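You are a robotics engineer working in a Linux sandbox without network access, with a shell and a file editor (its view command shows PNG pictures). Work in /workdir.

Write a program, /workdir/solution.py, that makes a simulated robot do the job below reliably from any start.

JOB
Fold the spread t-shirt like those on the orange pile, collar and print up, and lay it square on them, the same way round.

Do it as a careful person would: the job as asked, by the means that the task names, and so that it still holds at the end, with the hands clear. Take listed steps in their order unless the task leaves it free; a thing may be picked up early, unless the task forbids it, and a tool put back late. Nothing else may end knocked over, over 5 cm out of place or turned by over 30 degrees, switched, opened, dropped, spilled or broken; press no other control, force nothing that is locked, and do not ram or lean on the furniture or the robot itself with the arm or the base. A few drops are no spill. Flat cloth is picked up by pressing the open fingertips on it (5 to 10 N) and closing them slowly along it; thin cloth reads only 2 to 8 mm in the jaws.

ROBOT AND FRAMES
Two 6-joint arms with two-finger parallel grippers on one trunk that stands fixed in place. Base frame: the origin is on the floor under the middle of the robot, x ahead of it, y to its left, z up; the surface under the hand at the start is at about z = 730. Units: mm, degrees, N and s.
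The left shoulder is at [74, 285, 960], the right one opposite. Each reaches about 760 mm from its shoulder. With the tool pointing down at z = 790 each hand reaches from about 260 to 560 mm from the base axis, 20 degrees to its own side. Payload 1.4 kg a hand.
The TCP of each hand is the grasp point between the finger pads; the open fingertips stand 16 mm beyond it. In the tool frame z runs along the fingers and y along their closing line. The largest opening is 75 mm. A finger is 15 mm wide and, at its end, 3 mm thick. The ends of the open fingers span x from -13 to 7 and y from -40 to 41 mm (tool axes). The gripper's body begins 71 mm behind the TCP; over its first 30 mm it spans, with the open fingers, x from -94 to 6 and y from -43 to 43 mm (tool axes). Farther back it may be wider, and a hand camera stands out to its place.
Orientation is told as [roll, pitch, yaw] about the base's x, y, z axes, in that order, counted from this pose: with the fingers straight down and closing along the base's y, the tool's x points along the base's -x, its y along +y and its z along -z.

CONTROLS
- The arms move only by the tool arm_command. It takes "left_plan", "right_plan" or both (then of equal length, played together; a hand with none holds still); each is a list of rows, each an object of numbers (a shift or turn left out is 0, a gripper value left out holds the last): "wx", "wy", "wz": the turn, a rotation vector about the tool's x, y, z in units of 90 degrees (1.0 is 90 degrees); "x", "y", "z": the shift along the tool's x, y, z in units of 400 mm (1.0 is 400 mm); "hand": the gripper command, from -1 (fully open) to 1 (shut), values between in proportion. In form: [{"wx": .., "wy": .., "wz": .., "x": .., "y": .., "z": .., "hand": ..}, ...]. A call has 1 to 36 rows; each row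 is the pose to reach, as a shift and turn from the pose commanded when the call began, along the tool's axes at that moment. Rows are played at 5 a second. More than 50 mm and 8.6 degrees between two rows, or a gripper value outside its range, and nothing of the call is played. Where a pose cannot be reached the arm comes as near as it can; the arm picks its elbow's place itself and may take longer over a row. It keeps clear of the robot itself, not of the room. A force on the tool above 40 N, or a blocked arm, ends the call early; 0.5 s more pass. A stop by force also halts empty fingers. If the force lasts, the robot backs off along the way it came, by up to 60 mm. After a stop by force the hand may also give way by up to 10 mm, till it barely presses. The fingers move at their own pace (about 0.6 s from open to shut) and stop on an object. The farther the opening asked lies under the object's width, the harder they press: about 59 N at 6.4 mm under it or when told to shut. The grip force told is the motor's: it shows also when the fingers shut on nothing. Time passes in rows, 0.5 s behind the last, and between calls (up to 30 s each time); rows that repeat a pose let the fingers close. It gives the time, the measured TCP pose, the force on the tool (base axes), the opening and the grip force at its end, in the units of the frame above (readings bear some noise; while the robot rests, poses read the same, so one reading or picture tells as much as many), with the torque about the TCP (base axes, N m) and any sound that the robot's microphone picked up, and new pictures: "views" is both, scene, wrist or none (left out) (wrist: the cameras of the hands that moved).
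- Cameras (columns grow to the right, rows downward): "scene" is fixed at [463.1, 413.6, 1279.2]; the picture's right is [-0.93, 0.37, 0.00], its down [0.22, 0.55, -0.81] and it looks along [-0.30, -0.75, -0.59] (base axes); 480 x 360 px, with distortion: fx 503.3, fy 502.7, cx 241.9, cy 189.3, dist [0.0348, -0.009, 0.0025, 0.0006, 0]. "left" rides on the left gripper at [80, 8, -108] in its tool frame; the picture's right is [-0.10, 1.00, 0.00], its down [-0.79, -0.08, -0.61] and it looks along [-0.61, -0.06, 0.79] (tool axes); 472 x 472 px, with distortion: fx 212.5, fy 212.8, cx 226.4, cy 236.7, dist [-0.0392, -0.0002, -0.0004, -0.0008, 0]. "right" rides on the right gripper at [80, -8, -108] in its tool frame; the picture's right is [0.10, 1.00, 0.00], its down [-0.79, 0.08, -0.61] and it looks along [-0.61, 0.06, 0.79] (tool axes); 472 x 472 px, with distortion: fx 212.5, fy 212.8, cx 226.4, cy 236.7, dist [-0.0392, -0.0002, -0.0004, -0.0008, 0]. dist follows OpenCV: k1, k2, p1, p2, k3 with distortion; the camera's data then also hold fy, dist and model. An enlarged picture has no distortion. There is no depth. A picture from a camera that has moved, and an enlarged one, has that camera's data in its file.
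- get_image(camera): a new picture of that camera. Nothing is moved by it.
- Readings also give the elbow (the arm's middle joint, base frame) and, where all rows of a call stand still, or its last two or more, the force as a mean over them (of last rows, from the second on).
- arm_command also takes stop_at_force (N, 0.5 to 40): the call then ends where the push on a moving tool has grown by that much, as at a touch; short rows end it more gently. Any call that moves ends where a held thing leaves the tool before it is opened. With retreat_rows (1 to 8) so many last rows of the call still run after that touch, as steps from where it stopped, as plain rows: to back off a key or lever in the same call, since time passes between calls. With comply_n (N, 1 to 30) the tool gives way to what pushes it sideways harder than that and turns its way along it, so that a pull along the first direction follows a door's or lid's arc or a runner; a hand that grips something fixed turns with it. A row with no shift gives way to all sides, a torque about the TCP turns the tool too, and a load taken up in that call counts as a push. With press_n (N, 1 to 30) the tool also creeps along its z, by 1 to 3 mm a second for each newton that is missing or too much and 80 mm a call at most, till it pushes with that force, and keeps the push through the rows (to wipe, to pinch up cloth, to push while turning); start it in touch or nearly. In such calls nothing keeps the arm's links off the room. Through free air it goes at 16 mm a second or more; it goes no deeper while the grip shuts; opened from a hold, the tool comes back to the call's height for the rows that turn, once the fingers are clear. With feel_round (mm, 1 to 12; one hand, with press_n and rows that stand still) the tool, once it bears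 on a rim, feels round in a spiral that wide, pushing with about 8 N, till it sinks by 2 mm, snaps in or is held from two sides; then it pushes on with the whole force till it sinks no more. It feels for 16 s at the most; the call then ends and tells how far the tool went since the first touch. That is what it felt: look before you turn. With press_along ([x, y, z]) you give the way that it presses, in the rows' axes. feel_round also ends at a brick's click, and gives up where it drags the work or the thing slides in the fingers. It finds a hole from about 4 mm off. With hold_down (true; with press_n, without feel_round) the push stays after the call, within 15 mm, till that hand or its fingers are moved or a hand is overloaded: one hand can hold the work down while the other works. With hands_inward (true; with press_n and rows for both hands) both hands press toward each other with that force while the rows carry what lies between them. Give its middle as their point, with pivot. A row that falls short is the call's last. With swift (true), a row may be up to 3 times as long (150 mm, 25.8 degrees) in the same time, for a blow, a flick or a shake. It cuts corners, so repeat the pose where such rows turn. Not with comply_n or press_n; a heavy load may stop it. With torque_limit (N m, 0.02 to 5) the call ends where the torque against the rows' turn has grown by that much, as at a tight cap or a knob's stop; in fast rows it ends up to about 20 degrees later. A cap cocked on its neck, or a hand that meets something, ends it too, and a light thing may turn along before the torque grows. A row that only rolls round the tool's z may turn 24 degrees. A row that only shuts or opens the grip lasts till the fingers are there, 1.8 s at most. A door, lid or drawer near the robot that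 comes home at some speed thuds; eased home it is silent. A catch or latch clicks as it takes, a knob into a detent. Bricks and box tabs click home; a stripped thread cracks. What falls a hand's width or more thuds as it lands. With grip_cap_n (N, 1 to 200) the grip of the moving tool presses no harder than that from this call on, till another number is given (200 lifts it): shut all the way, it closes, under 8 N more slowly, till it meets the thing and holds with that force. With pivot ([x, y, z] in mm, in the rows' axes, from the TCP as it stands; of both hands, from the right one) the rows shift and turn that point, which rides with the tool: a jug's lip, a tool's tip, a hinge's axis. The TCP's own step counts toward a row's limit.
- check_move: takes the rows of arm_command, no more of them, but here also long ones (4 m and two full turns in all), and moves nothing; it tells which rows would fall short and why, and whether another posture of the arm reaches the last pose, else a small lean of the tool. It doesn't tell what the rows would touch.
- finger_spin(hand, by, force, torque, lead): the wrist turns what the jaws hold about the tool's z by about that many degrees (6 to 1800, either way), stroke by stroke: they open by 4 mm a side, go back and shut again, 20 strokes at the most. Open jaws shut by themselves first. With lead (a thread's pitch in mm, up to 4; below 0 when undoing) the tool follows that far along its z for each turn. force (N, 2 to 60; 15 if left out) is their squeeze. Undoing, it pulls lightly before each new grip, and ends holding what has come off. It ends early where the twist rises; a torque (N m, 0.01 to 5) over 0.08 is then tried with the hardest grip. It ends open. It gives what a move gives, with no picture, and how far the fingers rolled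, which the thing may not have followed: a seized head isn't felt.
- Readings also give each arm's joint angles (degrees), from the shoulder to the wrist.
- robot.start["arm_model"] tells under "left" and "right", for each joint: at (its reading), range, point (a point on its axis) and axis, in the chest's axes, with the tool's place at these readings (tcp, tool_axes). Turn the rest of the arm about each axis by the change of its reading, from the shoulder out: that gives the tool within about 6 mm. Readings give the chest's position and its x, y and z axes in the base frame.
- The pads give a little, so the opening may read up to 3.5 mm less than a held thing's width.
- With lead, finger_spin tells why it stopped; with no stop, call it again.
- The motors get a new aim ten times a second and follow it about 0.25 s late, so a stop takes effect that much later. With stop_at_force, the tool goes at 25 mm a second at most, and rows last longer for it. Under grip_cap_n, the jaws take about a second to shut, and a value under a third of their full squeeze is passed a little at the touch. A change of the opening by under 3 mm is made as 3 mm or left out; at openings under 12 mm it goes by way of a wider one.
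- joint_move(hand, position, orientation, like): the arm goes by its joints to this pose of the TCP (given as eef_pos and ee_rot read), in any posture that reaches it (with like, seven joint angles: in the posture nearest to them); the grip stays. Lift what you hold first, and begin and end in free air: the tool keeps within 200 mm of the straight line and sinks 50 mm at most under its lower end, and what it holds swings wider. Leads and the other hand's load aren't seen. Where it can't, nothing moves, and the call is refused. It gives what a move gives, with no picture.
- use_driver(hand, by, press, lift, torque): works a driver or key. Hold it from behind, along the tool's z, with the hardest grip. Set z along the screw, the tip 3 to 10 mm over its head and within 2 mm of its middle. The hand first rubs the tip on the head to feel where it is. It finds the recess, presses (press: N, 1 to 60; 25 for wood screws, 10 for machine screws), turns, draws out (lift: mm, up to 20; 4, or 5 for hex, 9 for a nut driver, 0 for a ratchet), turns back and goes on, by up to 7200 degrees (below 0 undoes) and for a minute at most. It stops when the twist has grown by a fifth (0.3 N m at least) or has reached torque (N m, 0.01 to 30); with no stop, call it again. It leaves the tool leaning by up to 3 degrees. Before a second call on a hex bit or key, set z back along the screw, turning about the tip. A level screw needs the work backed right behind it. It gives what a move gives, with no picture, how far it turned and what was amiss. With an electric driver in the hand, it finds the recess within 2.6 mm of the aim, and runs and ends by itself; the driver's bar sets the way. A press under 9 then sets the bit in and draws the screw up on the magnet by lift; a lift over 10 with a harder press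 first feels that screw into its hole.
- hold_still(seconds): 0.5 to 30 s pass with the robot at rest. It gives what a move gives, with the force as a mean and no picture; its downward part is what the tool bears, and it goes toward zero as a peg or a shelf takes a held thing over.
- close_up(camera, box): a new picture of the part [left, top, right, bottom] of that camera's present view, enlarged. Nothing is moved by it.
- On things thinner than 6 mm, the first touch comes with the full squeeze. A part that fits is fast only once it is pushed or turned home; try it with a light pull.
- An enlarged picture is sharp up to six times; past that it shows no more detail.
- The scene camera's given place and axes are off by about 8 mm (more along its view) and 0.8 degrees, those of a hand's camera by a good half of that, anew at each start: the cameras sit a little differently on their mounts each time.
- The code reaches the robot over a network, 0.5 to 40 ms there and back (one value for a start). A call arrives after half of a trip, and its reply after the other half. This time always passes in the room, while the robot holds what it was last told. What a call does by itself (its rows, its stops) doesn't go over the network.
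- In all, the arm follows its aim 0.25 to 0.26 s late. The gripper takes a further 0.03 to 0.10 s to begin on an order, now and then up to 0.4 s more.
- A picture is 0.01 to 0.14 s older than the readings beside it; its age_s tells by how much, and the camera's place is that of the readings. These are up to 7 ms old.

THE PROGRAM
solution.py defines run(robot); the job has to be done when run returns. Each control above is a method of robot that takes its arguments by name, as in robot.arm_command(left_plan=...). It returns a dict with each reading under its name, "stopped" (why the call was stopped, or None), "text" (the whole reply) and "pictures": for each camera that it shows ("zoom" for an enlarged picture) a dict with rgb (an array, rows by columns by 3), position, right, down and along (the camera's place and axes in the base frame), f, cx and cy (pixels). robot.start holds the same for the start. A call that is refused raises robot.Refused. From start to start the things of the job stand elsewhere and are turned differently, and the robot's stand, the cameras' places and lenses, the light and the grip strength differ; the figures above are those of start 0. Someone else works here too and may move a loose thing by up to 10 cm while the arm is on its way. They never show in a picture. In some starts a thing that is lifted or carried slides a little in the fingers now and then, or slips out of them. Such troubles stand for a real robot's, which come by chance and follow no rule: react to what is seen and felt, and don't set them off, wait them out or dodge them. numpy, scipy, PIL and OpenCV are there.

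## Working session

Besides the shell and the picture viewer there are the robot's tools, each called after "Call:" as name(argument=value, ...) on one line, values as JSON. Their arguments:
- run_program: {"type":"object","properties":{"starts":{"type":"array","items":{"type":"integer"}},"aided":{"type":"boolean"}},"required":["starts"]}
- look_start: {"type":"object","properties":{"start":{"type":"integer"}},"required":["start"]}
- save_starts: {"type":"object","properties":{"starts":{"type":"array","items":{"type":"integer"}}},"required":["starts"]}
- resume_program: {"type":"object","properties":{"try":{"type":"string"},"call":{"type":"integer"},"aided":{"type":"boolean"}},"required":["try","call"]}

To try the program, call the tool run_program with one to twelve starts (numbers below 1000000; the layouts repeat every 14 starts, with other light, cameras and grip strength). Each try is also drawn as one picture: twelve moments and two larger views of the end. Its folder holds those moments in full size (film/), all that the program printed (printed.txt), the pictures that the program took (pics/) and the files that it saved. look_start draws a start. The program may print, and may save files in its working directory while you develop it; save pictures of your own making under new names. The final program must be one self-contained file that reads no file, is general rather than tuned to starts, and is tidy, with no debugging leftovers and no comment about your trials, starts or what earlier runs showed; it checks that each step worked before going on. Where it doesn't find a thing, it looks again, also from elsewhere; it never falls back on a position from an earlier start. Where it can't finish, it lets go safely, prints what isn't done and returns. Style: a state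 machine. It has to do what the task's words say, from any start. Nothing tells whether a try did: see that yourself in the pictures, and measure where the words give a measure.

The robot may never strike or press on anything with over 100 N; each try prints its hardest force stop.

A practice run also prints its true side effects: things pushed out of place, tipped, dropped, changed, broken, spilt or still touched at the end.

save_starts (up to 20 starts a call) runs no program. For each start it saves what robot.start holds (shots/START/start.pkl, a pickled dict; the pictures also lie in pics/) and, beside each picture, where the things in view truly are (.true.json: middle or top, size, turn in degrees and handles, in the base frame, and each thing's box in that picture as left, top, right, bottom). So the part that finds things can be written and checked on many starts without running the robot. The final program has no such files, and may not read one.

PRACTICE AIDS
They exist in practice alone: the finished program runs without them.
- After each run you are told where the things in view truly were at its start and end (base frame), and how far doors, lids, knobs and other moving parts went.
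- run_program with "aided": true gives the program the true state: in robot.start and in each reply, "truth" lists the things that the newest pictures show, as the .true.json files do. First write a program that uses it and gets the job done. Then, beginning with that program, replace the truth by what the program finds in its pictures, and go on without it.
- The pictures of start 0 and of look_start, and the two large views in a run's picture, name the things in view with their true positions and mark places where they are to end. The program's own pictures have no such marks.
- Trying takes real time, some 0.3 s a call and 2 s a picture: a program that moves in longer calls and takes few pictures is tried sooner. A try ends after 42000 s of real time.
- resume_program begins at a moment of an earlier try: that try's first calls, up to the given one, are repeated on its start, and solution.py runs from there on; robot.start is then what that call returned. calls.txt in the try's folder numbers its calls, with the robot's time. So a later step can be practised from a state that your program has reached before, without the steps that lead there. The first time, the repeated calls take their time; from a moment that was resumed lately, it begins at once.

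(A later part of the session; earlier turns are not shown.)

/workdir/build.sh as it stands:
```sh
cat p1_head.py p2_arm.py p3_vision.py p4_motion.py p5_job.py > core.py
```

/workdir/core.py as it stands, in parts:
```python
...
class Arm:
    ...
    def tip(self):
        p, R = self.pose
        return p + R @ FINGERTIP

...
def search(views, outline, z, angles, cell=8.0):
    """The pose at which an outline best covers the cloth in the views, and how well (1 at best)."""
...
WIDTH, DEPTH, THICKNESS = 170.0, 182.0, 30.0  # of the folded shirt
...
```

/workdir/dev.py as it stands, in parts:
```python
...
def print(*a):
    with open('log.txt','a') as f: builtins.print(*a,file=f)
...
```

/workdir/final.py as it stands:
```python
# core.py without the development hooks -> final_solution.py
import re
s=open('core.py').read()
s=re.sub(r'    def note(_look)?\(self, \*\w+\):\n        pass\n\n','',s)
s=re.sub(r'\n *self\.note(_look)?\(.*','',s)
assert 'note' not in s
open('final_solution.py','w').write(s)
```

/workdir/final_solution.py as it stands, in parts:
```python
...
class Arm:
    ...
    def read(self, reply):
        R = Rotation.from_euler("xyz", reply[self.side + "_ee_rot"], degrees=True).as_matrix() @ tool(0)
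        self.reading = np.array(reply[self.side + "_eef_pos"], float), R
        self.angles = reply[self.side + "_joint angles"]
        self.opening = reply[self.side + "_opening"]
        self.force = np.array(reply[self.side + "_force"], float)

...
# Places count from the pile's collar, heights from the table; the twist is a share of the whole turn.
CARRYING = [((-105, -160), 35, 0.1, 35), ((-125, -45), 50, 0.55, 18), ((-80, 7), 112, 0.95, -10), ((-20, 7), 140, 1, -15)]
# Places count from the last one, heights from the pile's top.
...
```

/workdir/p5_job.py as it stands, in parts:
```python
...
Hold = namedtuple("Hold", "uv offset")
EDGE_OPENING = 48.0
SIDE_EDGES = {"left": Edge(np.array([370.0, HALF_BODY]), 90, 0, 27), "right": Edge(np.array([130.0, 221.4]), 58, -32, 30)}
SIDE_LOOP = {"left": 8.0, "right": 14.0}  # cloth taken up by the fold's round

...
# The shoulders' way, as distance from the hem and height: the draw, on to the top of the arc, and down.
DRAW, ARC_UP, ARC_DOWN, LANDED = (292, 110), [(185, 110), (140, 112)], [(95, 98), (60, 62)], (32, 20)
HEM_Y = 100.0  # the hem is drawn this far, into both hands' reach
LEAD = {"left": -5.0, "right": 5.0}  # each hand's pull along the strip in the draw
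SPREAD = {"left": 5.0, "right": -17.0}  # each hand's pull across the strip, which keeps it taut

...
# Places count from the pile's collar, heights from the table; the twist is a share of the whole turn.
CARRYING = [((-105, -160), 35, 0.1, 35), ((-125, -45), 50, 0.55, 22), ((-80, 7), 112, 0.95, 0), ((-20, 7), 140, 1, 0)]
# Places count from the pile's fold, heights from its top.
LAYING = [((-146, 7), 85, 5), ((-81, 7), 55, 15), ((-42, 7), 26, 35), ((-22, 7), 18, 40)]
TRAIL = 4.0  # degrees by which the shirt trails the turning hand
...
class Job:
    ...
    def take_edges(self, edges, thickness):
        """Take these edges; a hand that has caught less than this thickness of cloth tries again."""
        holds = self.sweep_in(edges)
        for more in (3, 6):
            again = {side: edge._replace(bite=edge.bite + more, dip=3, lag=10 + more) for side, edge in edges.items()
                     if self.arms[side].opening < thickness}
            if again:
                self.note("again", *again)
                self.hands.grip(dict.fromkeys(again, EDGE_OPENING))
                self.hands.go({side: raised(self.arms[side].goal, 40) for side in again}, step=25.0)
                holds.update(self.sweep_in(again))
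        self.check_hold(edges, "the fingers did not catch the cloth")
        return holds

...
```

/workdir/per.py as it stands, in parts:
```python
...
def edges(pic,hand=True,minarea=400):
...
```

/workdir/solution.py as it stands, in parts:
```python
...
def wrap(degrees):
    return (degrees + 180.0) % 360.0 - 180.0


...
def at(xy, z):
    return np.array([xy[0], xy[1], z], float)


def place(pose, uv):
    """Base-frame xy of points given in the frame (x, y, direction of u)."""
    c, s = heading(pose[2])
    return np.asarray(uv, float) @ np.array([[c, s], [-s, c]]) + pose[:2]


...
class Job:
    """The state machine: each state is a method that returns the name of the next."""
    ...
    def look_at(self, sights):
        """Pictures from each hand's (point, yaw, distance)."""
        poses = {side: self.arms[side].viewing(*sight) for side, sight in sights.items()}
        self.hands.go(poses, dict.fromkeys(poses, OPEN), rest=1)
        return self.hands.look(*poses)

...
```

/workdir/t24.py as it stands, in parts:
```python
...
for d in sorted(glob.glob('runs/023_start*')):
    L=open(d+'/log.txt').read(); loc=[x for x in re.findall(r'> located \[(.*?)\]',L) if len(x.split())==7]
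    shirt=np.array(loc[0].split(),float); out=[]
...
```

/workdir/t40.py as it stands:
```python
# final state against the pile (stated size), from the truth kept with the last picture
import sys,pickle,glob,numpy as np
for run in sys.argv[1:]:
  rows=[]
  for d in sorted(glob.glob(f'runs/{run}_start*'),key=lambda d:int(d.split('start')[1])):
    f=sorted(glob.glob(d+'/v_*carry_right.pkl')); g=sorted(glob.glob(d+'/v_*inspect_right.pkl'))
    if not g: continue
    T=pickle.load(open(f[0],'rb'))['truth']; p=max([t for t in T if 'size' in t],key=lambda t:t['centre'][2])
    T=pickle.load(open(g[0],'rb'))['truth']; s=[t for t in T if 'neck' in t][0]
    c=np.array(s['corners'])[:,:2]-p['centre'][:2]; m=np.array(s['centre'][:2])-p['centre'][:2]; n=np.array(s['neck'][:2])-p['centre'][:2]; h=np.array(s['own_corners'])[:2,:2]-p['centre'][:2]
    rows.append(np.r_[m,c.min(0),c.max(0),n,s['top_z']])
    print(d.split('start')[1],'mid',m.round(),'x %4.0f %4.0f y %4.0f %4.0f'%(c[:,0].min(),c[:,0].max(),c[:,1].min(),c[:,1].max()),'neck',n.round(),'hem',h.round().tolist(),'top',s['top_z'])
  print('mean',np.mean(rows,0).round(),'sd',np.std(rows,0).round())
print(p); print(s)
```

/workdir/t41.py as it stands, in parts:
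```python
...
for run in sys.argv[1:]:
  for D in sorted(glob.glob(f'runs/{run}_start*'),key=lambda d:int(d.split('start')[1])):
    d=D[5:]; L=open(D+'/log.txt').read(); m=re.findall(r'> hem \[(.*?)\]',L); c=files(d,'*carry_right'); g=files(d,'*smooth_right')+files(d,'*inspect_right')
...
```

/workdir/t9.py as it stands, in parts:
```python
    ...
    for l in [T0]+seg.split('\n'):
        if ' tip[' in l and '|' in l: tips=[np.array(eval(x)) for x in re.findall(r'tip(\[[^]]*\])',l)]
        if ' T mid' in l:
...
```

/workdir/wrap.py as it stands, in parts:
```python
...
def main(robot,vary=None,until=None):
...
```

```bash
cd /workdir && python - <<'EOF'
s=open('p5_job.py').read()
s=s.replace("""        for more in (3, 6):
            again = {side: edge._replace(bite=edge.bite + more, dip=3, lag=10 + more) for side, edge in edges.items()
                     if self.arms[side].opening < thickness}
""","""        for more in RETRIES:
            again = {side: edge._replace(bite=edge.bite + more, lag=edge.lag + more) for side, edge in edges.items()
                     if self.arms[side].opening < thickness}
""")
s=s.replace("EDGE_OPENING = 48.0\n","EDGE_OPENING = 48.0\nRETRIES = (7.0, 13.0)  # how much deeper the fingers bite after a miss\n")
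s=s.replace("a hand that has caught less than this thickness of cloth tries again.","a hand that has caught less than this thickness of cloth tries again, farther in.")
s=s.replace("[(95, 98), (60, 62)], (32, 20)","[(95, 98), (60, 62)], (30, 20)")
s=s.replace("((-125, -45), 50, 0.55, 22), ((-80, 7), 112, 0.95, 0), ((-20, 7), 140, 1, 0)]","((-125, -45), 50, 0.55, 18), ((-80, 7), 112, 0.95, -10), ((-20, 7), 140, 1, -15)]")
s=s.replace("LAYING = [((-146, 7), 85, 5), ((-81, 7), 55, 15),","LAYING = [((-146, 7), 85, -10), ((-81, 7), 55, 12),")
open('p5_job.py','w').write(s)
EOF
sh build.sh; python final.py; diff final_solution.py tmp/sol_025.py; cat exp.py; cat tmp/sol_exp.py; grep -c again runs/02[234]_start*/log.txt runs/038_start*/log.txt | grep -v ':0'
```

```text
663d662
< RETRIES = (7.0, 13.0)  # how much deeper the fingers bite after a miss
675c674
< DRAW, ARC_UP, ARC_DOWN, LANDED = (292, 110), [(185, 110), (140, 112)], [(95, 98), (60, 62)], (30, 20)
---
> DRAW, ARC_UP, ARC_DOWN, LANDED = (292, 110), [(185, 110), (140, 112)], [(95, 98), (60, 62)], (32, 20)
681c680
< BITE_ROLL, BITE_SLIDE, BITE_CLEARANCE = 40.0, 32.0, 4.0
---
> BITE_ROLL, BITE_SLIDE, BITE_DEPTH, BITE_CLEARANCE = 40.0, 32.0, 18.0, 4.0
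684,685c683,684
< # Places count from the pile's fold, heights from its top.
< LAYING = [((-146, 7), 85, -10), ((-81, 7), 55, 12), ((-42, 7), 26, 35), ((-22, 7), 18, 40)]
---
> # Places count from the last one, heights from the pile's top.
> LAYING = [((-124, 7), 85, -10), ((-59, 7), 55, 12), ((-20, 7), 26, 35), ((0, 7), 18, 40)]
688,689c687,688
< # Smoothing: where each stroke begins, counted from the fold, and its direction; none may catch in the neck opening.
< STROKES = [((-70, 10), 90), ((-70, -10), -90), ((-78, 55), 170), ((-78, -55), -170)]
---
> # Smoothing: where on the laid shirt each stroke begins, and its direction.
> STROKES = [((125, 10), 90), ((125, -10), -90), ((65, 14), 100), ((65, -14), -100)]
901c900
<         """Take these edges; a hand that has caught less than this thickness of cloth tries again, farther in."""
---
>         """Take these edges; a hand that has caught less than this thickness of cloth tries again."""
903,904c902,903
<         for more in RETRIES:
<             again = {side: edge._replace(bite=edge.bite + more, lag=edge.lag + more) for side, edge in edges.items()
---
>         for more in (3, 6):
>             again = {side: edge._replace(bite=edge.bite + more, dip=3, lag=10 + more) for side, edge in edges.items()
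1151c1150
<             tip = at(place(self.pile, np.add(uv, (self.pile[3], 0))), PILE_TOP + z)
---
>             tip = at(place(self.pile, np.add(uv, (self.pile[3] - BITE_DEPTH, 0))), PILE_TOP + z)
1168c1167
<             self.stroke(place(laid, np.add(uv, (laid[3], 0))), laid[2] + direction)
---
>             self.stroke(place(laid, uv), laid[2] + direction)
"""Variants by run number, for resumed tries."""
import os,re,core
from core import *
BASE={k:getattr(core,k) for k in ('CARRYING','LAYING','STROKES','TRAIL','BITE_SLIDE','BITE_DEPTH')}
def carry(r1,r2,r3,h=140): return dict(CARRYING=[((-105,-160),35,.1,35),((-125,-45),50,.55,(35+r1)/2+5),((-80,7),h*.8,.95,r1),((-20,7),h,1,r2)],
        LAYING=[((-124,7),h-55,r3),((-59,7),55,max(r3,12)),((-20,7),26,35),((0,7),18,40)])
NO=dict(STROKES=[])
def both(*st): return [x for (u,v),d in st for x in (((u,v),d),((u,-v),-d))]
V={33:dict(STROKES=both(((125,10),90),((100,15),115))),
   34:dict(STROKES=both(((110,10),90))+[((55,52),90)]),
   35:dict(STROKES=both(((110,10),90))+[((105,55),170),((105,-55),-170)]),
   36:dict(),
   }
def vary(start):
    n=int(re.search(r'(\d+)_',os.path.basename(os.getcwd())).group(1))
    for k,x in {**BASE,**V.get(n,{})}.items(): setattr(core,k,x)
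    return n,V.get(n)

import cv2,wrap as W
def zoom(job,cam,point,half,name):
    v=job.hands.look(cam)[0]; c=v.pixels(np.array([point[:2]],float),point[2])[0]; r=half*v.lens[0,0]/np.linalg.norm(np.array(point)-v.origin)
    h,w=v.hidden.shape
    box=[int(max(c[0]-r,0)),int(max(c[1]-r*.75,0)),int(min(c[0]+r,w)),int(min(c[1]+r*.75,h))]
    try: rep=job.hands.robot.r.close_up(camera=cam,box=box); cv2.imwrite(name+'.png',rep['pictures']['zoom']['rgb'][...,::-1])
    except Exception as e: W.log('zoom',e)
def lowview(job,side,point,yaw,tilt,dist,name):
    arm=job.arms[side]; R=tool(yaw)@turn([0,-tilt,0]); p=np.array(point)-R@(unit(np.array([-0.35,0,1.0]))*dist+CAMERA)
    if not arm.reaches(p,R) or (p+R@FINGERTIP)[2]<800: W.log('no view',name,p); return
    job.hands.go({side:raised((p,R),60)}); job.hands.go({side:(p,R)},rest=1); zoom(job,side,point,125,name)
    job.hands.go({side:raised((p,R),60)})
def views(job,tag):
    m=at(job.middle(),745) if job.shape is folded_shape else at(place(job.shirt,(70,0)),740)
    zoom(job,'scene',m,130,tag+'_scene')
    if job.shape is folded_shape:
        lowview(job,'left',m,-90,45,330,tag+'_collar'); job.hands.go({'left':PARK['left']})
    else:
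        lowview(job,'right',m,90,45,330,tag+'_collar'); job.hands.go({'right':PARK['right']})
def look_only(job):
    views(job,'bundle'); return None
V[37]=dict()
def look_first(job):
    job.locate(job.without_pile(job.overview(job.middle())), [20, 20, 5, 8, 8, 20, 20]); job.hands.go({'left':PARK['left']}); views(job,'strip'); return ORIG['halve'](job)
def look_only(job):
    job.hands.go({'right':PARK['right']}); views(job,'bundle')
    job.look_at({"right": (at(place(job.shirt, (DEPTH / 2, 0)), CLOTH), 0, 290)}); zoom(job,'right',at(job.middle(),745),140,'bundle_near'); return None
HOOK={37:dict(halve=look_first,carry=look_only)}
ORIG={k:getattr(Job,k) for k in dir(Job) if not k.startswith('__')}
_vary=vary
def vary(start):
    n,v=_vary(start)
    for k,f in {**ORIG,**HOOK.get(n,{})}.items(): setattr(Job,k,f)
    return n,v
import sys; sys.path.insert(0,'/workdir')
import wrap, exp
def run(robot): wrap.main(robot,exp.vary)
runs/022_start30/log.txt:2
runs/022_start61/log.txt:2
runs/023_start30/log.txt:1
runs/023_start57/log.txt:2
runs/038_start116/log.txt:10
```

```bash
cd /workdir && for d in 022_start30 022_start61 023_start30 023_start57; do echo "--- $d"; grep -n -B3 -A14 "again" runs/$d/log.txt | grep -E "again|pressed|op [0-3]\.|TROUBLE|==" | cut -c1-150 | head -16; done; echo; echo "right shoulder pinches (tip before, after, opening)"; for d in runs/024_start* runs/038_start*; do echo -n "$(basename $d) "; sed -n '/== halve/,/> grips/p' $d/log.txt | grep -A1 "> pressed" | grep -E " r tip" | head -1 | cut -c1-120; done
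```

```text
--- 022_start30
85-  #90 t108.2 r1842 l tip[426,-120,737] err[-2,-15,0] told[-5,24,-23] F[2,-6,7] op 0.0/2 
87-  #91 t108.9 r1872 l tip[427,-119,737] err[-1,-14,0] told[-5,23,-23] F[2,-6,6] op 0.0/3 
88:  > again left
97-  > pressed 0.97
98-  #102 t119.3 r2058 l tip[417,-130,737] err[-7,-21,0] told[-12,35,-39] F[0,-6,10] op 0.0/3 
100-  #103 t120.0 r2082 l tip[417,-130,737] err[-7,-21,0] told[-12,35,-39] F[0,-6,10] op 0.0/2 
101:  > again left
110-  > pressed 0.92
111-  #114 t129.8 r2227 l tip[415,-138,737] err[-1,-18,-1] told[-11,39,-38] F[0,-5,10] op 0.0/41 
113-  #115 t130.5 r2241 l tip[416,-137,737] err[-1,-18,-1] told[-12,38,-38] F[1,-4,10] op 0.0/40 
114-  > TROUBLE the fingers did not catch the cloth
115-== recover after call 116
--- 022_start61
85-  #91 t97.8 r1506 l tip[416,-123,744] err[0,-18,7] told[-5,25,-26] F[1,-5,8] op 0.0/39 
87-  #92 t98.5 r1521 l tip[417,-123,744] err[1,-18,7] told[-6,25,-26] F[1,-5,8] op 0.0/38 
88:  > again left
101-  > pressed 1.0
102-  #104 t109.0 r1618 l tip[398,-145,743] err[-17,-33,6] told[5,45,-35] F[-2,-7,9] op 0.0/39 
103-  #105 t109.7 r1619 l tip[398,-145,743] err[-16,-33,6] told[5,45,-35] F[-2,-6,10] op 0.0/39 
104:  > again left
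118-  > pressed 1.0
--- 023_start30
84-  #88 t103.0 r1417 l tip[432,-80,736] err[-5,-11,1] told[-7,30,-36] F[1,-5,11] op 0.0/3 
86-  #89 t103.7 r1434 l tip[432,-80,736] err[-5,-11,1] told[-7,30,-36] F[1,-6,11] op 0.0/4 
87:  > again left
99-  > pressed 1.0
100-  #100 t113.8 r1603 l tip[444,-62,736] err[-9,-14,0] told[-6,27,-36] F[1,-5,11] op 3.1/15 
101-  #101 t114.5 r1623 l tip[444,-62,736] err[-9,-14,0] told[-6,27,-36] F[0,-4,11] op 3.1/15 
--- 023_start57
85-  #90 t103.3 r1412 l tip[420,-63,734] err[-8,-12,-1] told[-5,28,-33] F[2,-5,10] op 0.0/9 
87-  #91 t104.0 r1435 l tip[420,-63,734] err[-7,-12,-1] told[-5,28,-33] F[1,-6,10] op 0.0/9 
88:  > again left
98-  > pressed 1.0
99-  #102 t114.5 r1594 l tip[427,-54,734] err[-9,-14,-1] told[-5,28,-33] F[2,-6,11] op 0.0/1 
101-  #103 t115.3 r1610 l tip[427,-54,734] err[-9,-14,-1] told[-5,28,-33] F[1,-5,11] op 0.0/2 
102:  > again left
114-  > pressed 1.0
115-  #114 t125.1 r1767 l tip[436,-41,733] err[-6,-14,-2] told[-7,28,-31] F[2,-6,9] op 0.0/45 

right shoulder pinches (tip before, after, opening)
024_start30   #98 t112.7 r2144 r tip[553,-76,730] err[3,-9,-7] told[-26,1,-33] F[1,-1,10] op 3.1/22 
024_start87   #116 t132.4 r2787 r tip[532,-87,729] err[5,-10,-7] told[-24,-2,-30] F[5,2,10] op 3.1/18 
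024_start88   #101 t113.0 r2151 r tip[565,-67,737] err[11,-6,0] told[-28,0,-37] F[4,0,10] op 3.0/23 
024_start89   #102 t112.4 r2090 r tip[543,-76,727] err[3,-10,-9] told[-23,0,-29] F[6,1,9] op 2.7/32 
024_start90   #109 t122.1 r2348 r tip[547,-77,736] err[7,-7,0] told[-27,-4,-40] F[4,1,10] op 3.1/24 
024_start91   #99 t115.6 r2271 r tip[564,-75,735] err[8,-8,-2] told[-31,0,-36] F[2,-2,11] op 2.8/16 
024_start92   #110 t122.3 r2186 r tip[572,-64,743] err[11,-4,6] told[-32,-9,-46] F[-2,-3,12] op 2.9/58 
024_start93   #99 t113.7 r2106 r tip[558,-75,731] err[6,-9,-5] told[-29,1,-34] F[4,0,11] op 2.5/15 
024_start94   #99 t117.1 r2253 r tip[583,-68,738] err[12,-8,1] told[-33,-3,-42] F[4,-1,11] op 3.6/33 
024_start95   #113 t129.0 r2446 r tip[550,-67,741] err[10,-8,5] told[-24,-3,-36] F[3,0,11] op 3.6/39 
024_start96   #102 t108.8 r2048 r tip[533,-84,725] err[1,-9,-11] told[-24,-2,-31] F[4,0,10] op 3.0/15 
024_start97   #101 t113.2 r2319 r tip[578,-69,743] err[13,-5,5] told[-27,-3,-35] F[4,0,8] op 3.4/24 
038_start112   #101 t106.4 r1896 r tip[544,-62,738] err[8,-7,2] told[-28,-6,-39] F[4,0,12] op 3.0/59 
038_start113   #100 t115.0 r2000 r tip[541,-72,734] err[6,-8,-2] told[-26,-2,-35] F[4,0,11] op 3.4/26 
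038_start114   #105 t117.3 r2220 r tip[578,-93,734] err[7,-7,-3] told[-32,0,-39] F[4,0,11] op 1.9/14 
038_start115   #111 t116.6 r1840 r tip[533,-86,725] err[3,-10,-11] told[-26,0,-34] F[3,-2,10] op 2.3/54 
038_start116   #102 t115.6 r2159 r tip[551,-88,728] err[4,-9,-8] told[-26,1,-33] F[4,0,10] op 0.0/1 
038_start117   #100 t109.3 r2030 r tip[535,-77,728] err[3,-9,-7] told[-23,0,-29] F[5,1,9] op 2.5/50 
038_start118   #112 t127.5 r2371 r tip[566,-70,737] err[10,-7,0] told[-31,-6,-42] F[4,1,12] op 3.2/60 
038_start119   #99 t113.2 r2116 r tip[528,-71,734] err[7,-9,-1] told[-25,2,-33] F[5,0,12] op 3.3/32 
038_start120   #109 t118.1 r2073 r tip[565,-60,737] err[9,-6,0] told[-28,-1,-37] F[4,0,10] op 3.6/20 
038_start121   #100 t100.4 r1756 r tip[546,-72,740] err[10,-7,4] told[-31,-2,-41] F[2,-2,12] op 3.4/24 
038_start122   #99 t108.1 r1947 r tip[568,-69,738] err[10,-6,1] told[-33,-1,-40] F[4,-2,11] op 2.9/55 
038_start123   #109 t129.1 r2314 r tip[555,-71,733] err[6,-7,-3] told[-28,-1,-35] F[5,0,10] op 2.2/56 
```

```bash
cd /workdir && cat > t42.py <<'EOF'
import sys,re,glob,numpy as np
rows=[]
for run in sys.argv[1:]:
  for D in sorted(glob.glob(f'runs/{run}_start*'),key=lambda d:int(d.split('start')[1])):
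    L=open(D+'/log.txt').read(); W=float(re.search(r'WIDTH, DEPTH, THICKNESS = ([\d.]+)',open(D+'/core_used.py').read()).group(1)); F=W/2
    s=L[L.index('== side'):L.index('== halve')]; h=L[L.index('== halve'):]
    a=np.array(re.search(r'located \[(.*?)\]',s).group(1).split(),float); b=np.array(re.search(r'located \[(.*?)\]',h).group(1).split(),float)
    plan=np.clip(W-a[3:5]-(0,4),F-9,(F+5,F+2))
    ops=re.findall(r'op ([\d.]+)/',s[s.index('> pressed'):])[:2]
    tips=[np.array(eval(x)) for x in re.findall(r'tip(\[[^]]*\])',s[s.index('> pressed'):])]
    print(D[5:].ljust(13),'far %3.0f/%3.0f -> %3.0f/%3.0f  plan %3.0f/%3.0f got %3.0f/%3.0f  d %+3.0f/%+3.0f  moved %s ang %3.0f ops %s'%(*a[3:5],*b[3:5],*plan,*b[5:7],*(b[5:7]-plan),(b[:3]-a[:3]).round(),a[2],ops),'x0 %3.0f'%a[0],'Rtip',tips[1],tips[5] if len(tips)>5 else '')
    rows.append(np.r_[b[3:5],b[5:7],b[5:7]-plan])
print(np.mean(rows,0).round(1),np.std(rows,0).round(1))
EOF
python t42.py 024 038
```

```text
Traceback (most recent call last):
  File "/workdir/t42.py", line 5, in <module>
    L=open(D+'/log.txt').read(); W=float(re.search(r'WIDTH, DEPTH, THICKNESS = ([\d.]+)',open(D+'/core_used.py').read()).group(1)); F=W/2
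                                         ^^^^^^^^^^^^^^^^^^^^^^^^^^^^^^^^^^^^^^^^^^^^^^^^^^^^^^^^^^^^^^^^^^^^^^^^^^^^^^^^^^^^^
AttributeError: 'NoneType' object has no attribute 'group'
```

```bash
cd /workdir && sed -i "s/r'WIDTH, DEPTH, THICKNESS = (\[\\\\d.\]+)'/r'WIDTH, DEPTH[A-Z, ]* = ([\\\\d.]+)'/" t42.py && grep -n WIDTH runs/024_start30/core_used.py | head -3; python t42.py 024 038
```

```text
635:WIDTH, DEPTH = 174.0, 180.0  # of the folded shirt
636:FOLD = WIDTH / 2
682:         "carry": (folded_shape, [DEPTH, WIDTH, CLOTH + 12], range(-204, -59, 6))}
024_start30   far  84/ 92 ->  85/ 93  plan  90/ 78 got  81/ 80  d  -8/ +2  moved [ 5. -1.  3.] ang  90 ops ['2.7', '3.1'] x0 499 Rtip [288   4 729] [482   0 746]
024_start87   far  90/ 75 ->  89/ 84  plan  84/ 89 got  82/109  d  -2/+20  moved [-12.  -1.  -3.] ang  92 ops ['2.5', '3.4'] x0 492 Rtip [276  -1 728] [472   7 748]
024_start88   far  82/ 99 ->  82/ 93  plan  92/ 78 got  80/ 85  d -12/ +7  moved [10. -4.  3.] ang  92 ops ['2.3', '2.7'] x0 496 Rtip [281  16 731] [479  10 746]
024_start89   far  92/ 82 ->  93/ 82  plan  82/ 88 got  82/ 88  d  -0/ +0  moved [-10.   0.   0.] ang  90 ops ['2.3', '2.7'] x0 496 Rtip [283   7 727] [483   7 749]
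024_start90   far  93/ 84 ->  95/ 76  plan  81/ 86 got  84/ 94  d  +3/ +8  moved [-3. -1.  1.] ang  88 ops ['2.9', '3.0'] x0 490 Rtip [283  21 734] [481   4 746]
024_start91   far  84/100 ->  86/ 91  plan  90/ 78 got  90/ 84  d  -0/ +6  moved [16. -4.  3.] ang  91 ops ['2.4', '2.8'] x0 491 Rtip [283   5 733] [479   1 749]
024_start92   far  83/ 86 ->  89/ 80  plan  91/ 84 got  88/ 91  d  -2/ +7  moved [27. -2.  6.] ang  86 ops ['2.4', '2.6'] x0 477 Rtip [279  31 739] [463   6 750]
024_start93   far  88/ 83 ->  89/ 84  plan  86/ 87 got  87/ 92  d  +1/ +5  moved [12.  0.  4.] ang  88 ops ['2.3', '2.5'] x0 486 Rtip [280  18 731] [473   8 747]
024_start94   far  88/ 82 ->  89/ 77  plan  86/ 88 got  88/ 93  d  +2/ +5  moved [24. -2.  6.] ang  88 ops ['2.9', '2.8'] x0 489 Rtip [288  14 733] [477   6 747]
024_start95   far  85/ 82 ->  87/ 78  plan  89/ 88 got  99/ 84  d +10/ -4  moved [ 6. -2.  2.] ang  85 ops ['2.8', '2.5'] x0 478 Rtip [287  45 740] [465  11 748]
024_start96   far  85/ 93 ->  88/ 97  plan  89/ 78 got  78/ 84  d -11/ +6  moved [-17.  -2.   0.] ang  93 ops ['2.4', '2.4'] x0 506 Rtip [283  -8 725] [486  -1 747]
024_start97   far  79/ 98 ->  86/ 93  plan  92/ 78 got  83/ 80  d  -9/ +2  moved [28. -2.  7.] ang  88 ops ['2.6', '2.3'] x0 485 Rtip [290  20 740] [468   5 749]
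038_start112  far  82/ 88 ->  86/ 82  plan  88/ 78 got  69/ 94  d -20/+16  moved [-16.  -1.  -1.] ang  90 ops ['2.1', '2.7'] x0 496 Rtip [291  26 736] [480  13 749]
038_start113  far  89/ 80 ->  91/ 87  plan  81/ 86 got  81/ 82  d  +1/ -3  moved [-10.   4.   0.] ang  88 ops ['2.4', '3.0'] x0 487 Rtip [281  20 733] [482   5 748]
038_start114  far  81/ 80 ->  81/ 83  plan  89/ 86 got  78/ 88  d -12/ +2  moved [16. -5.  2.] ang  92 ops ['2.6', '3.0'] x0 509 Rtip [291  -6 734] [483 -10 746]
038_start115  far  76/ 86 ->  78/ 90  plan  90/ 80 got  83/ 87  d  -7/ +8  moved [-13.  -1.   0.] ang  93 ops ['3.0', '2.5'] x0 512 Rtip [292  -8 726] [489   2 749]
038_start116  far  80/ 93 ->  86/ 94  plan  90/ 76 got  62/ 83  d -28/ +7  moved [-12. -11.  -0.] ang  92 ops ['2.6', '2.7'] x0 508 Rtip [294  11 726] [488   8 744]
038_start117  far  87/ 82 ->  87/ 83  plan  83/ 84 got  82/ 80  d  -2/ -4  moved [-6.  3.  1.] ang  89 ops ['2.9', '3.1'] x0 501 Rtip [288  14 729] [490   5 748]
038_start118  far  78/104 ->  80/ 91  plan  90/ 76 got  81/ 91  d  -9/+15  moved [13. -2.  3.] ang  91 ops ['2.0', '2.9'] x0 493 Rtip [286  15 733] [476   5 749]
038_start119  far  90/ 90 ->  92/ 88  plan  80/ 76 got  67/ 86  d -13/+10  moved [-16.   5.  -0.] ang  87 ops ['2.3', '3.0'] x0 488 Rtip [286  25 733] [494   7 748]
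038_start120  far  92/ 87 ->  93/ 82  plan  78/ 79 got  77/ 82  d  -0/ +2  moved [7. 2. 3.] ang  88 ops ['2.9', '2.9'] x0 489 Rtip [284  18 734] [492   7 747]
038_start121  far  85/ 80 ->  88/ 84  plan  85/ 86 got  73/ 82  d -11/ -3  moved [-4.  3.  2.] ang  86 ops ['2.5', '2.9'] x0 483 Rtip [285  30 737] [477   7 751]
038_start122  far  80/ 84 ->  84/ 78  plan  90/ 82 got  92/ 93  d  +2/+11  moved [22.  2.  5.] ang  86 ops ['2.4', '3.0'] x0 483 Rtip [285  19 734] [472  11 749]
038_start123  far  82/ 82 ->  86/ 79  plan  88/ 84 got  87/ 91  d  -1/ +7  moved [10. -1.  4.] ang  88 ops ['2.4', '2.2'] x0 487 Rtip [284  26 733] [472   8 749]
[87.1 85.4 81.4 87.5 -5.4  5.5] [4.1 6.  7.9 6.4 8.1 6.1]
```

```bash
cd /workdir && sed -i 's/SIDE_LOOP = {"left": 8.0, "right": 14.0}/SIDE_LOOP = {"left": 7.0, "right": 17.0}/; s/SPREAD = {"left": 5.0, "right": -17.0}/SPREAD = {"left": 6.0, "right": -16.0}/' p5_job.py && sh build.sh && sed -i "s/,'BITE_DEPTH')/)/" exp.py && cat > tmp/sol_039.py <<'EOF'
import sys; sys.path.insert(0,'/workdir')
import wrap
wrap.SOURCE='038'
def run(robot): wrap.main(robot,until='carry')
EOF
cp tmp/sol_039.py solution.py; VARY=1 timeout 500 python mock.py q 0 3 7 | tail -8
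```

```text
Traceback (most recent call last):
  File "/workdir/mock.py", line 62, in <module>
    if os.environ.get('VARY'): solution.vary(k)
                               ^^^^^^^^^^^^^
AttributeError: module 'solution' has no attribute 'vary'
```

```bash
cd /workdir && timeout 500 python mock.py q 0 3 7 | tail -8
```

```text
Done: the shirt lies on the pile, its size off by 3 mm and its edges by up to 2 mm
0 t=183 calls 118 pics 43 survey:46 shift:160 flip:74 side:53 halve:39 carry:314 smooth:536 inspect:533
Done: the shirt lies on the pile, its size off by 3 mm and its edges by up to 3 mm
3 t=191 calls 124 pics 43 survey:73 shift:173 flip:75 side:56 halve:38 carry:306 smooth:498 inspect:512
Done: the shirt lies on the pile, its size off by 3 mm and its edges by up to 2 mm
7 t=194 calls 127 pics 43 survey:54 shift:167 flip:78 side:57 halve:34 carry:308 smooth:500 inspect:517
```

Call:
resume_program(try="038_start116", call=77, aided=true)

```text
start 116: the program ran to its end; ended at 130 s after 37 calls; force stops 0; side effects: none; picture: runs/039_start116/film.png
truly, at the start (base frame, mm): orange t-shirt middle [416.0, -57.0, 732.0], its own corners (two of the hem, then the upper outer ends) [[636.0, -185.0, 732.0], [604.0, 115.0, 733.0], [291.0, 162.0, 733.0], [340.0, -296.0, 733.0]], the middle of its top edge [237.0, -76.0, 732.0], 100% lying open; folded orange t-shirt middle [312.0, -471.0, 781.0], turned -90.0 degrees; folded orange t-shirt middle [318.0, -473.0, 760.0], turned -89.0 degrees; folded orange t-shirt middle [312.0, -468.0, 740.0], turned -91.0 degrees
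truly, at the end (base frame, mm): orange t-shirt middle [482.0, 27.0, 742.0], its own corners (two of the hem, then the upper outer ends) [[456.0, 122.0, 741.0], [504.0, 121.0, 738.0], [435.0, 55.0, 745.0], [508.0, 16.0, 735.0]], the middle of its top edge [475.0, 120.0, 740.0], 27% lying open
end carry t=130 real=483
```

```bash
cd /workdir && cp tmp/sol_025.py solution.py; cut -c1-190 runs/039_start116/log.txt
```

```text
      T mid [494  90 737] top 765 neck [497 -89 732] hem [461 286 510 286] slv [438 -11 529  -7]
resumed 87.1 87.1 halve
== halve after call 0
  #1 t91.0 r9 l tip[447,250,992] err[-1,0,-2] told[-1,-3,12] F[0,0,-2] op 75.0/0 | r tip[446,-84,987] err[-1,0,-5] told[-5,-3,8] F[5,3,2] op 74.5/0 
  > located [ 495.7 -115.    91.8   85.6   93.5   61.8   83. ] 0.98 0.95
  #5 t93.7 r15 r tip[316,-428,976] err[1,2,2] told[-6,-1,-3] F[1,-1,1] op 74.5/0 
  #6 t96.5 r19 l tip[435,-98,817] err[-4,0,-4] told[3,1,-9] F[0,0,1] op 75.0/0 
  > tracked left [-1.8  3.5  1.2] 0.99
  #8 t97.8 r22 l tip[433,-100,786] err[-1,-1,2] told[-1,0,-12] F[0,1,1] op 47.9/0 
  #9 t98.5 r23 l tip[434,-99,765] err[0,0,4] told[-3,3,-17] F[1,0,1] op 47.9/0 
  #10 t99.3 r30 l tip[434,-99,753] err[0,0,5] told[-3,3,-18] F[0,0,2] op 47.9/0 
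  #11 t100.6 r46 l tip[433,-98,739] err[-1,1,3] told[-16,15,-41] F[-1,1,9] op 47.9/1 
  > pressed 0.95
  #13 t102.7 r85 l tip[448,-87,740] err[-9,-12,4] told[-7,27,-42] F[0,-4,11] op 2.7/25 
      T mid [490  81 737] top 764 neck [493 -98 732] hem [460 278 509 277] slv [434 -20 520 -20]
  #14 t103.5 r98 l tip[448,-87,740] err[-9,-12,4] told[-7,27,-42] F[0,-5,12] op 2.7/25 
  #16 t105.4 r134 l tip[445,-81,747] err[-3,6,-6] told[4,-8,14] F[3,-3,-2] op 2.7/25 
      T mid [486  82 737] top 764 neck [482 -92 732] hem [461 279 509 277] slv [426 -19 510 -22]
  #17 t108.6 r181 r tip[568,-96,810] err[-6,-2,-11] told[4,6,-2] F[-6,-2,-1] op 74.5/0 
      T mid [485  80 737] top 764 neck [484 -96 733] hem [460 278 509 276] slv [427 -22 510 -23]
  > tracked right [-15.5  -3.8   0.4] 0.54
  #19 t109.9 r199 r tip[560,-100,782] err[0,-3,-2] told[-3,2,-6] F[-10,-4,0] op 47.4/0 
  #20 t110.9 r211 r tip[559,-100,757] err[0,-3,-3] told[-4,3,-11] F[1,0,2] op 47.4/0 
  #21 t111.6 r222 r tip[561,-99,748] err[1,-2,0] told[-6,2,-15] F[-1,-2,2] op 47.4/0 
  #22 t113.0 r245 r tip[556,-100,727] err[-3,-3,-8] told[-18,-5,-32] F[-2,-1,6] op 47.4/0 
  #23 t113.7 r257 r tip[556,-100,727] err[-3,-2,-9] told[-24,-8,-39] F[3,-1,10] op 47.4/0 
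  > pressed 0.91
  #25 t115.8 r294 r tip[547,-89,727] err[3,-9,-9] told[-30,-2,-39] F[5,0,11] op 2.7/25 
      T mid [489  73 737] top 764 neck [490 -99 739] hem [459 270 509 269] slv [433 -30 512 -32]
  #26 t116.5 r306 r tip[547,-89,727] err[3,-9,-9] told[-30,-2,-39] F[4,0,11] op 2.7/25 
  > grips [33.  43.2] [-2.2  2.4] [ 34.4 -61.3] [-15.6  -3.3]
  #28 t121.8 r385 l tip[446,-39,841] err[3,4,-5] told[-1,-3,11] F[4,-3,-1] op 2.7/24 | r tip[565,-35,842] err[-4,2,-2] told[7,1,-4] F[-9,-3,-1] op 2.7/25 
      T mid [493 -13 761] top 853 neck [501 -30 849] hem [456 116 506 117] slv [450 -14 519  -5]
  > hem [489.3 102.7  88.7] [-8.   2.7 -4. ] [0.9] 97
  #30 t124.2 r425 l tip[429,76,753] err[1,1,0] told[-5,6,-11] F[0,0,2] op 2.7/25 | r tip[546,70,751] err[-8,-1,-2] told[3,1,-13] F[1,1,2] op 2.7/25 
      T mid [482  26 742] top 768 neck [482  74 763] hem [455 119 504 120] slv [436  55 508  16]
  #34 t125.2 r449 l tip[430,77,752] err[2,2,-1] told[-6,4,-10] F[0,-1,2] op 35.9/0 | r tip[551,71,752] err[-3,1,-1] told[-1,-1,-14] F[-3,-2,2] op 35.7/0 
      T mid [482  25 743] top 789 neck [481  64 768] hem [456 122 504 121] slv [435  55 508  16]
  #35 t127.0 r476 l tip[435,81,864] err[7,-1,0] told[-6,-2,10] F[0,1,-2] op 35.9/0 | r tip[556,82,861] err[2,4,-2] told[2,-5,14] F[-1,0,0] op 35.7/0 
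      T mid [482  27 742] top 769 neck [475 120 740] hem [456 122 504 121] slv [435  55 508  16]
  #36 t128.7 r479 l tip[443,227,921] err[7,-4,-3] told[-6,8,-1] F[-5,1,-1] op 35.9/0 
  #37 t130.5 r482 l tip[316,434,972] err[2,4,-2] told[-8,-7,4] F[2,2,1] op 35.9/0 
```

View /workdir/runs/039_start116/film.png

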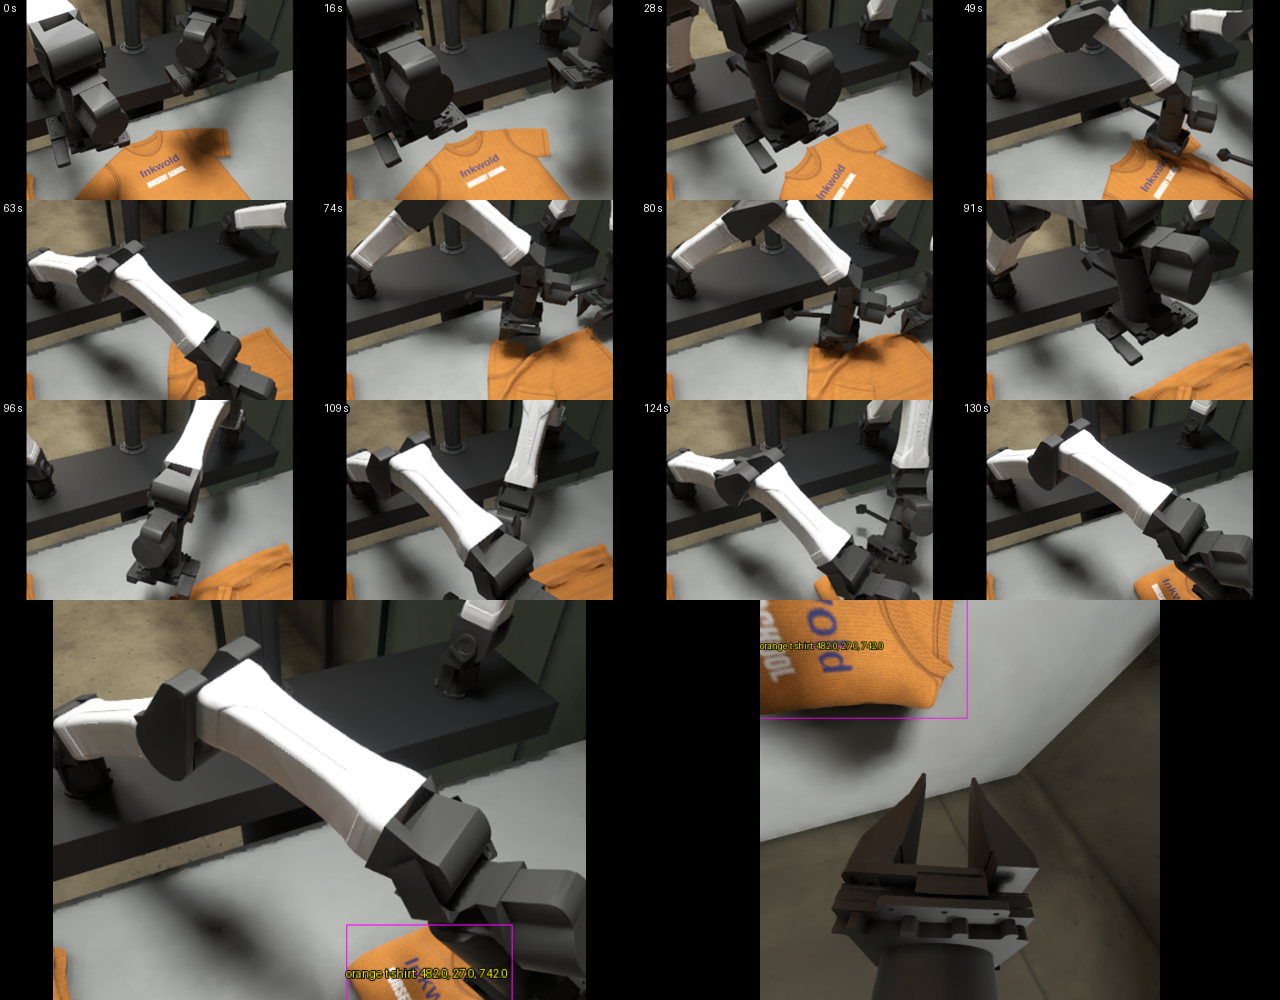

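```bash
cd /workdir && cat > tmp/sol_040.py <<'EOF'
import sys; sys.path.insert(0,'/workdir')
import os,re,wrap,core
wrap.SOURCE='038'
if not hasattr(core,'_sweep'): core._sweep=core.Job.sweep_in
def run(robot):
    n=int(re.search(r'(\d+)_',os.path.basename(os.getcwd())).group(1)); seen={}
    miss={40:{'right':1},41:{'left':1},42:{'right':2}}[n]
    def sweep(job,edges):
        e={}
        for s,x in edges.items():
            seen[s]=seen.get(s,0)+1
            e[s]=x._replace(bite=9,lag=0) if seen[s]<=miss.get(s,0) else x
        return core._sweep(job,e)
    core.Job.sweep_in=sweep
    carry=core.Job.carry
    def look(job):
        job.look_at({"right": (core.at(core.place(job.shirt, (core.DEPTH / 2, 0)), core.CLOTH), 0, 290)}); return None
    core.Job.carry=look
    try: wrap.main(robot)
    finally: core.Job.carry=carry
EOF
cp tmp/sol_040.py solution.py
```

```text
(no output)
```

Call:
resume_program(try="038_start116", call=77, aided=true)

```text
start 116: the program ran to its end; ended at 142 s after 50 calls; force stops 0; side effects: none; picture: runs/040_start116/film.png
truly, at the start (base frame, mm): orange t-shirt middle [416.0, -57.0, 732.0], its own corners (two of the hem, then the upper outer ends) [[636.0, -185.0, 732.0], [604.0, 115.0, 733.0], [291.0, 162.0, 733.0], [340.0, -296.0, 733.0]], the middle of its top edge [237.0, -76.0, 732.0], 100% lying open; folded orange t-shirt middle [312.0, -471.0, 781.0], turned -90.0 degrees; folded orange t-shirt middle [318.0, -473.0, 760.0], turned -89.0 degrees; folded orange t-shirt middle [312.0, -468.0, 740.0], turned -91.0 degrees
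truly, at the end (base frame, mm): orange t-shirt middle [482.0, 34.0, 742.0], its own corners (two of the hem, then the upper outer ends) [[453.0, 120.0, 741.0], [498.0, 121.0, 737.0], [430.0, 58.0, 745.0], [510.0, 36.0, 735.0]], the middle of its top edge [466.0, 127.0, 741.0], 27% lying open
end None t=142 real=856
```

Call:
resume_program(try="038_start116", call=77, aided=true)

```text
start 116: the program ran to its end; ended at 132 s after 39 calls; force stops 0; side effects: none; picture: runs/041_start116/film.png
truly, at the start (base frame, mm): orange t-shirt middle [416.0, -57.0, 732.0], its own corners (two of the hem, then the upper outer ends) [[636.0, -185.0, 732.0], [604.0, 115.0, 733.0], [291.0, 162.0, 733.0], [340.0, -296.0, 733.0]], the middle of its top edge [237.0, -76.0, 732.0], 100% lying open; folded orange t-shirt middle [312.0, -471.0, 781.0], turned -90.0 degrees; folded orange t-shirt middle [318.0, -473.0, 760.0], turned -89.0 degrees; folded orange t-shirt middle [312.0, -468.0, 740.0], turned -91.0 degrees
truly, at the end (base frame, mm): orange t-shirt middle [512.0, 21.0, 744.0], its own corners (two of the hem, then the upper outer ends) [[482.0, 124.0, 741.0], [531.0, 122.0, 738.0], [468.0, 42.0, 752.0], [500.0, -20.0, 738.0]], the middle of its top edge [510.0, 108.0, 739.0], 27% lying open
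end None t=132 real=761
```

Call:
resume_program(try="038_start116", call=77, aided=true)

```text
start 116: the program ran to its end; ended at 159 s after 63 calls; force stops 0; side effects: none; picture: runs/042_start116/film.png
truly, at the start (base frame, mm): orange t-shirt middle [416.0, -57.0, 732.0], its own corners (two of the hem, then the upper outer ends) [[636.0, -185.0, 732.0], [604.0, 115.0, 733.0], [291.0, 162.0, 733.0], [340.0, -296.0, 733.0]], the middle of its top edge [237.0, -76.0, 732.0], 100% lying open; folded orange t-shirt middle [312.0, -471.0, 781.0], turned -90.0 degrees; folded orange t-shirt middle [318.0, -473.0, 760.0], turned -89.0 degrees; folded orange t-shirt middle [312.0, -468.0, 740.0], turned -91.0 degrees
truly, at the end (base frame, mm): orange t-shirt middle [478.0, 23.0, 743.0], its own corners (two of the hem, then the upper outer ends) [[451.0, 118.0, 741.0], [498.0, 116.0, 737.0], [430.0, 49.0, 752.0], [471.0, -13.0, 736.0]], the middle of its top edge [467.0, 118.0, 741.0], 28% lying open
end None t=159 real=1122
```

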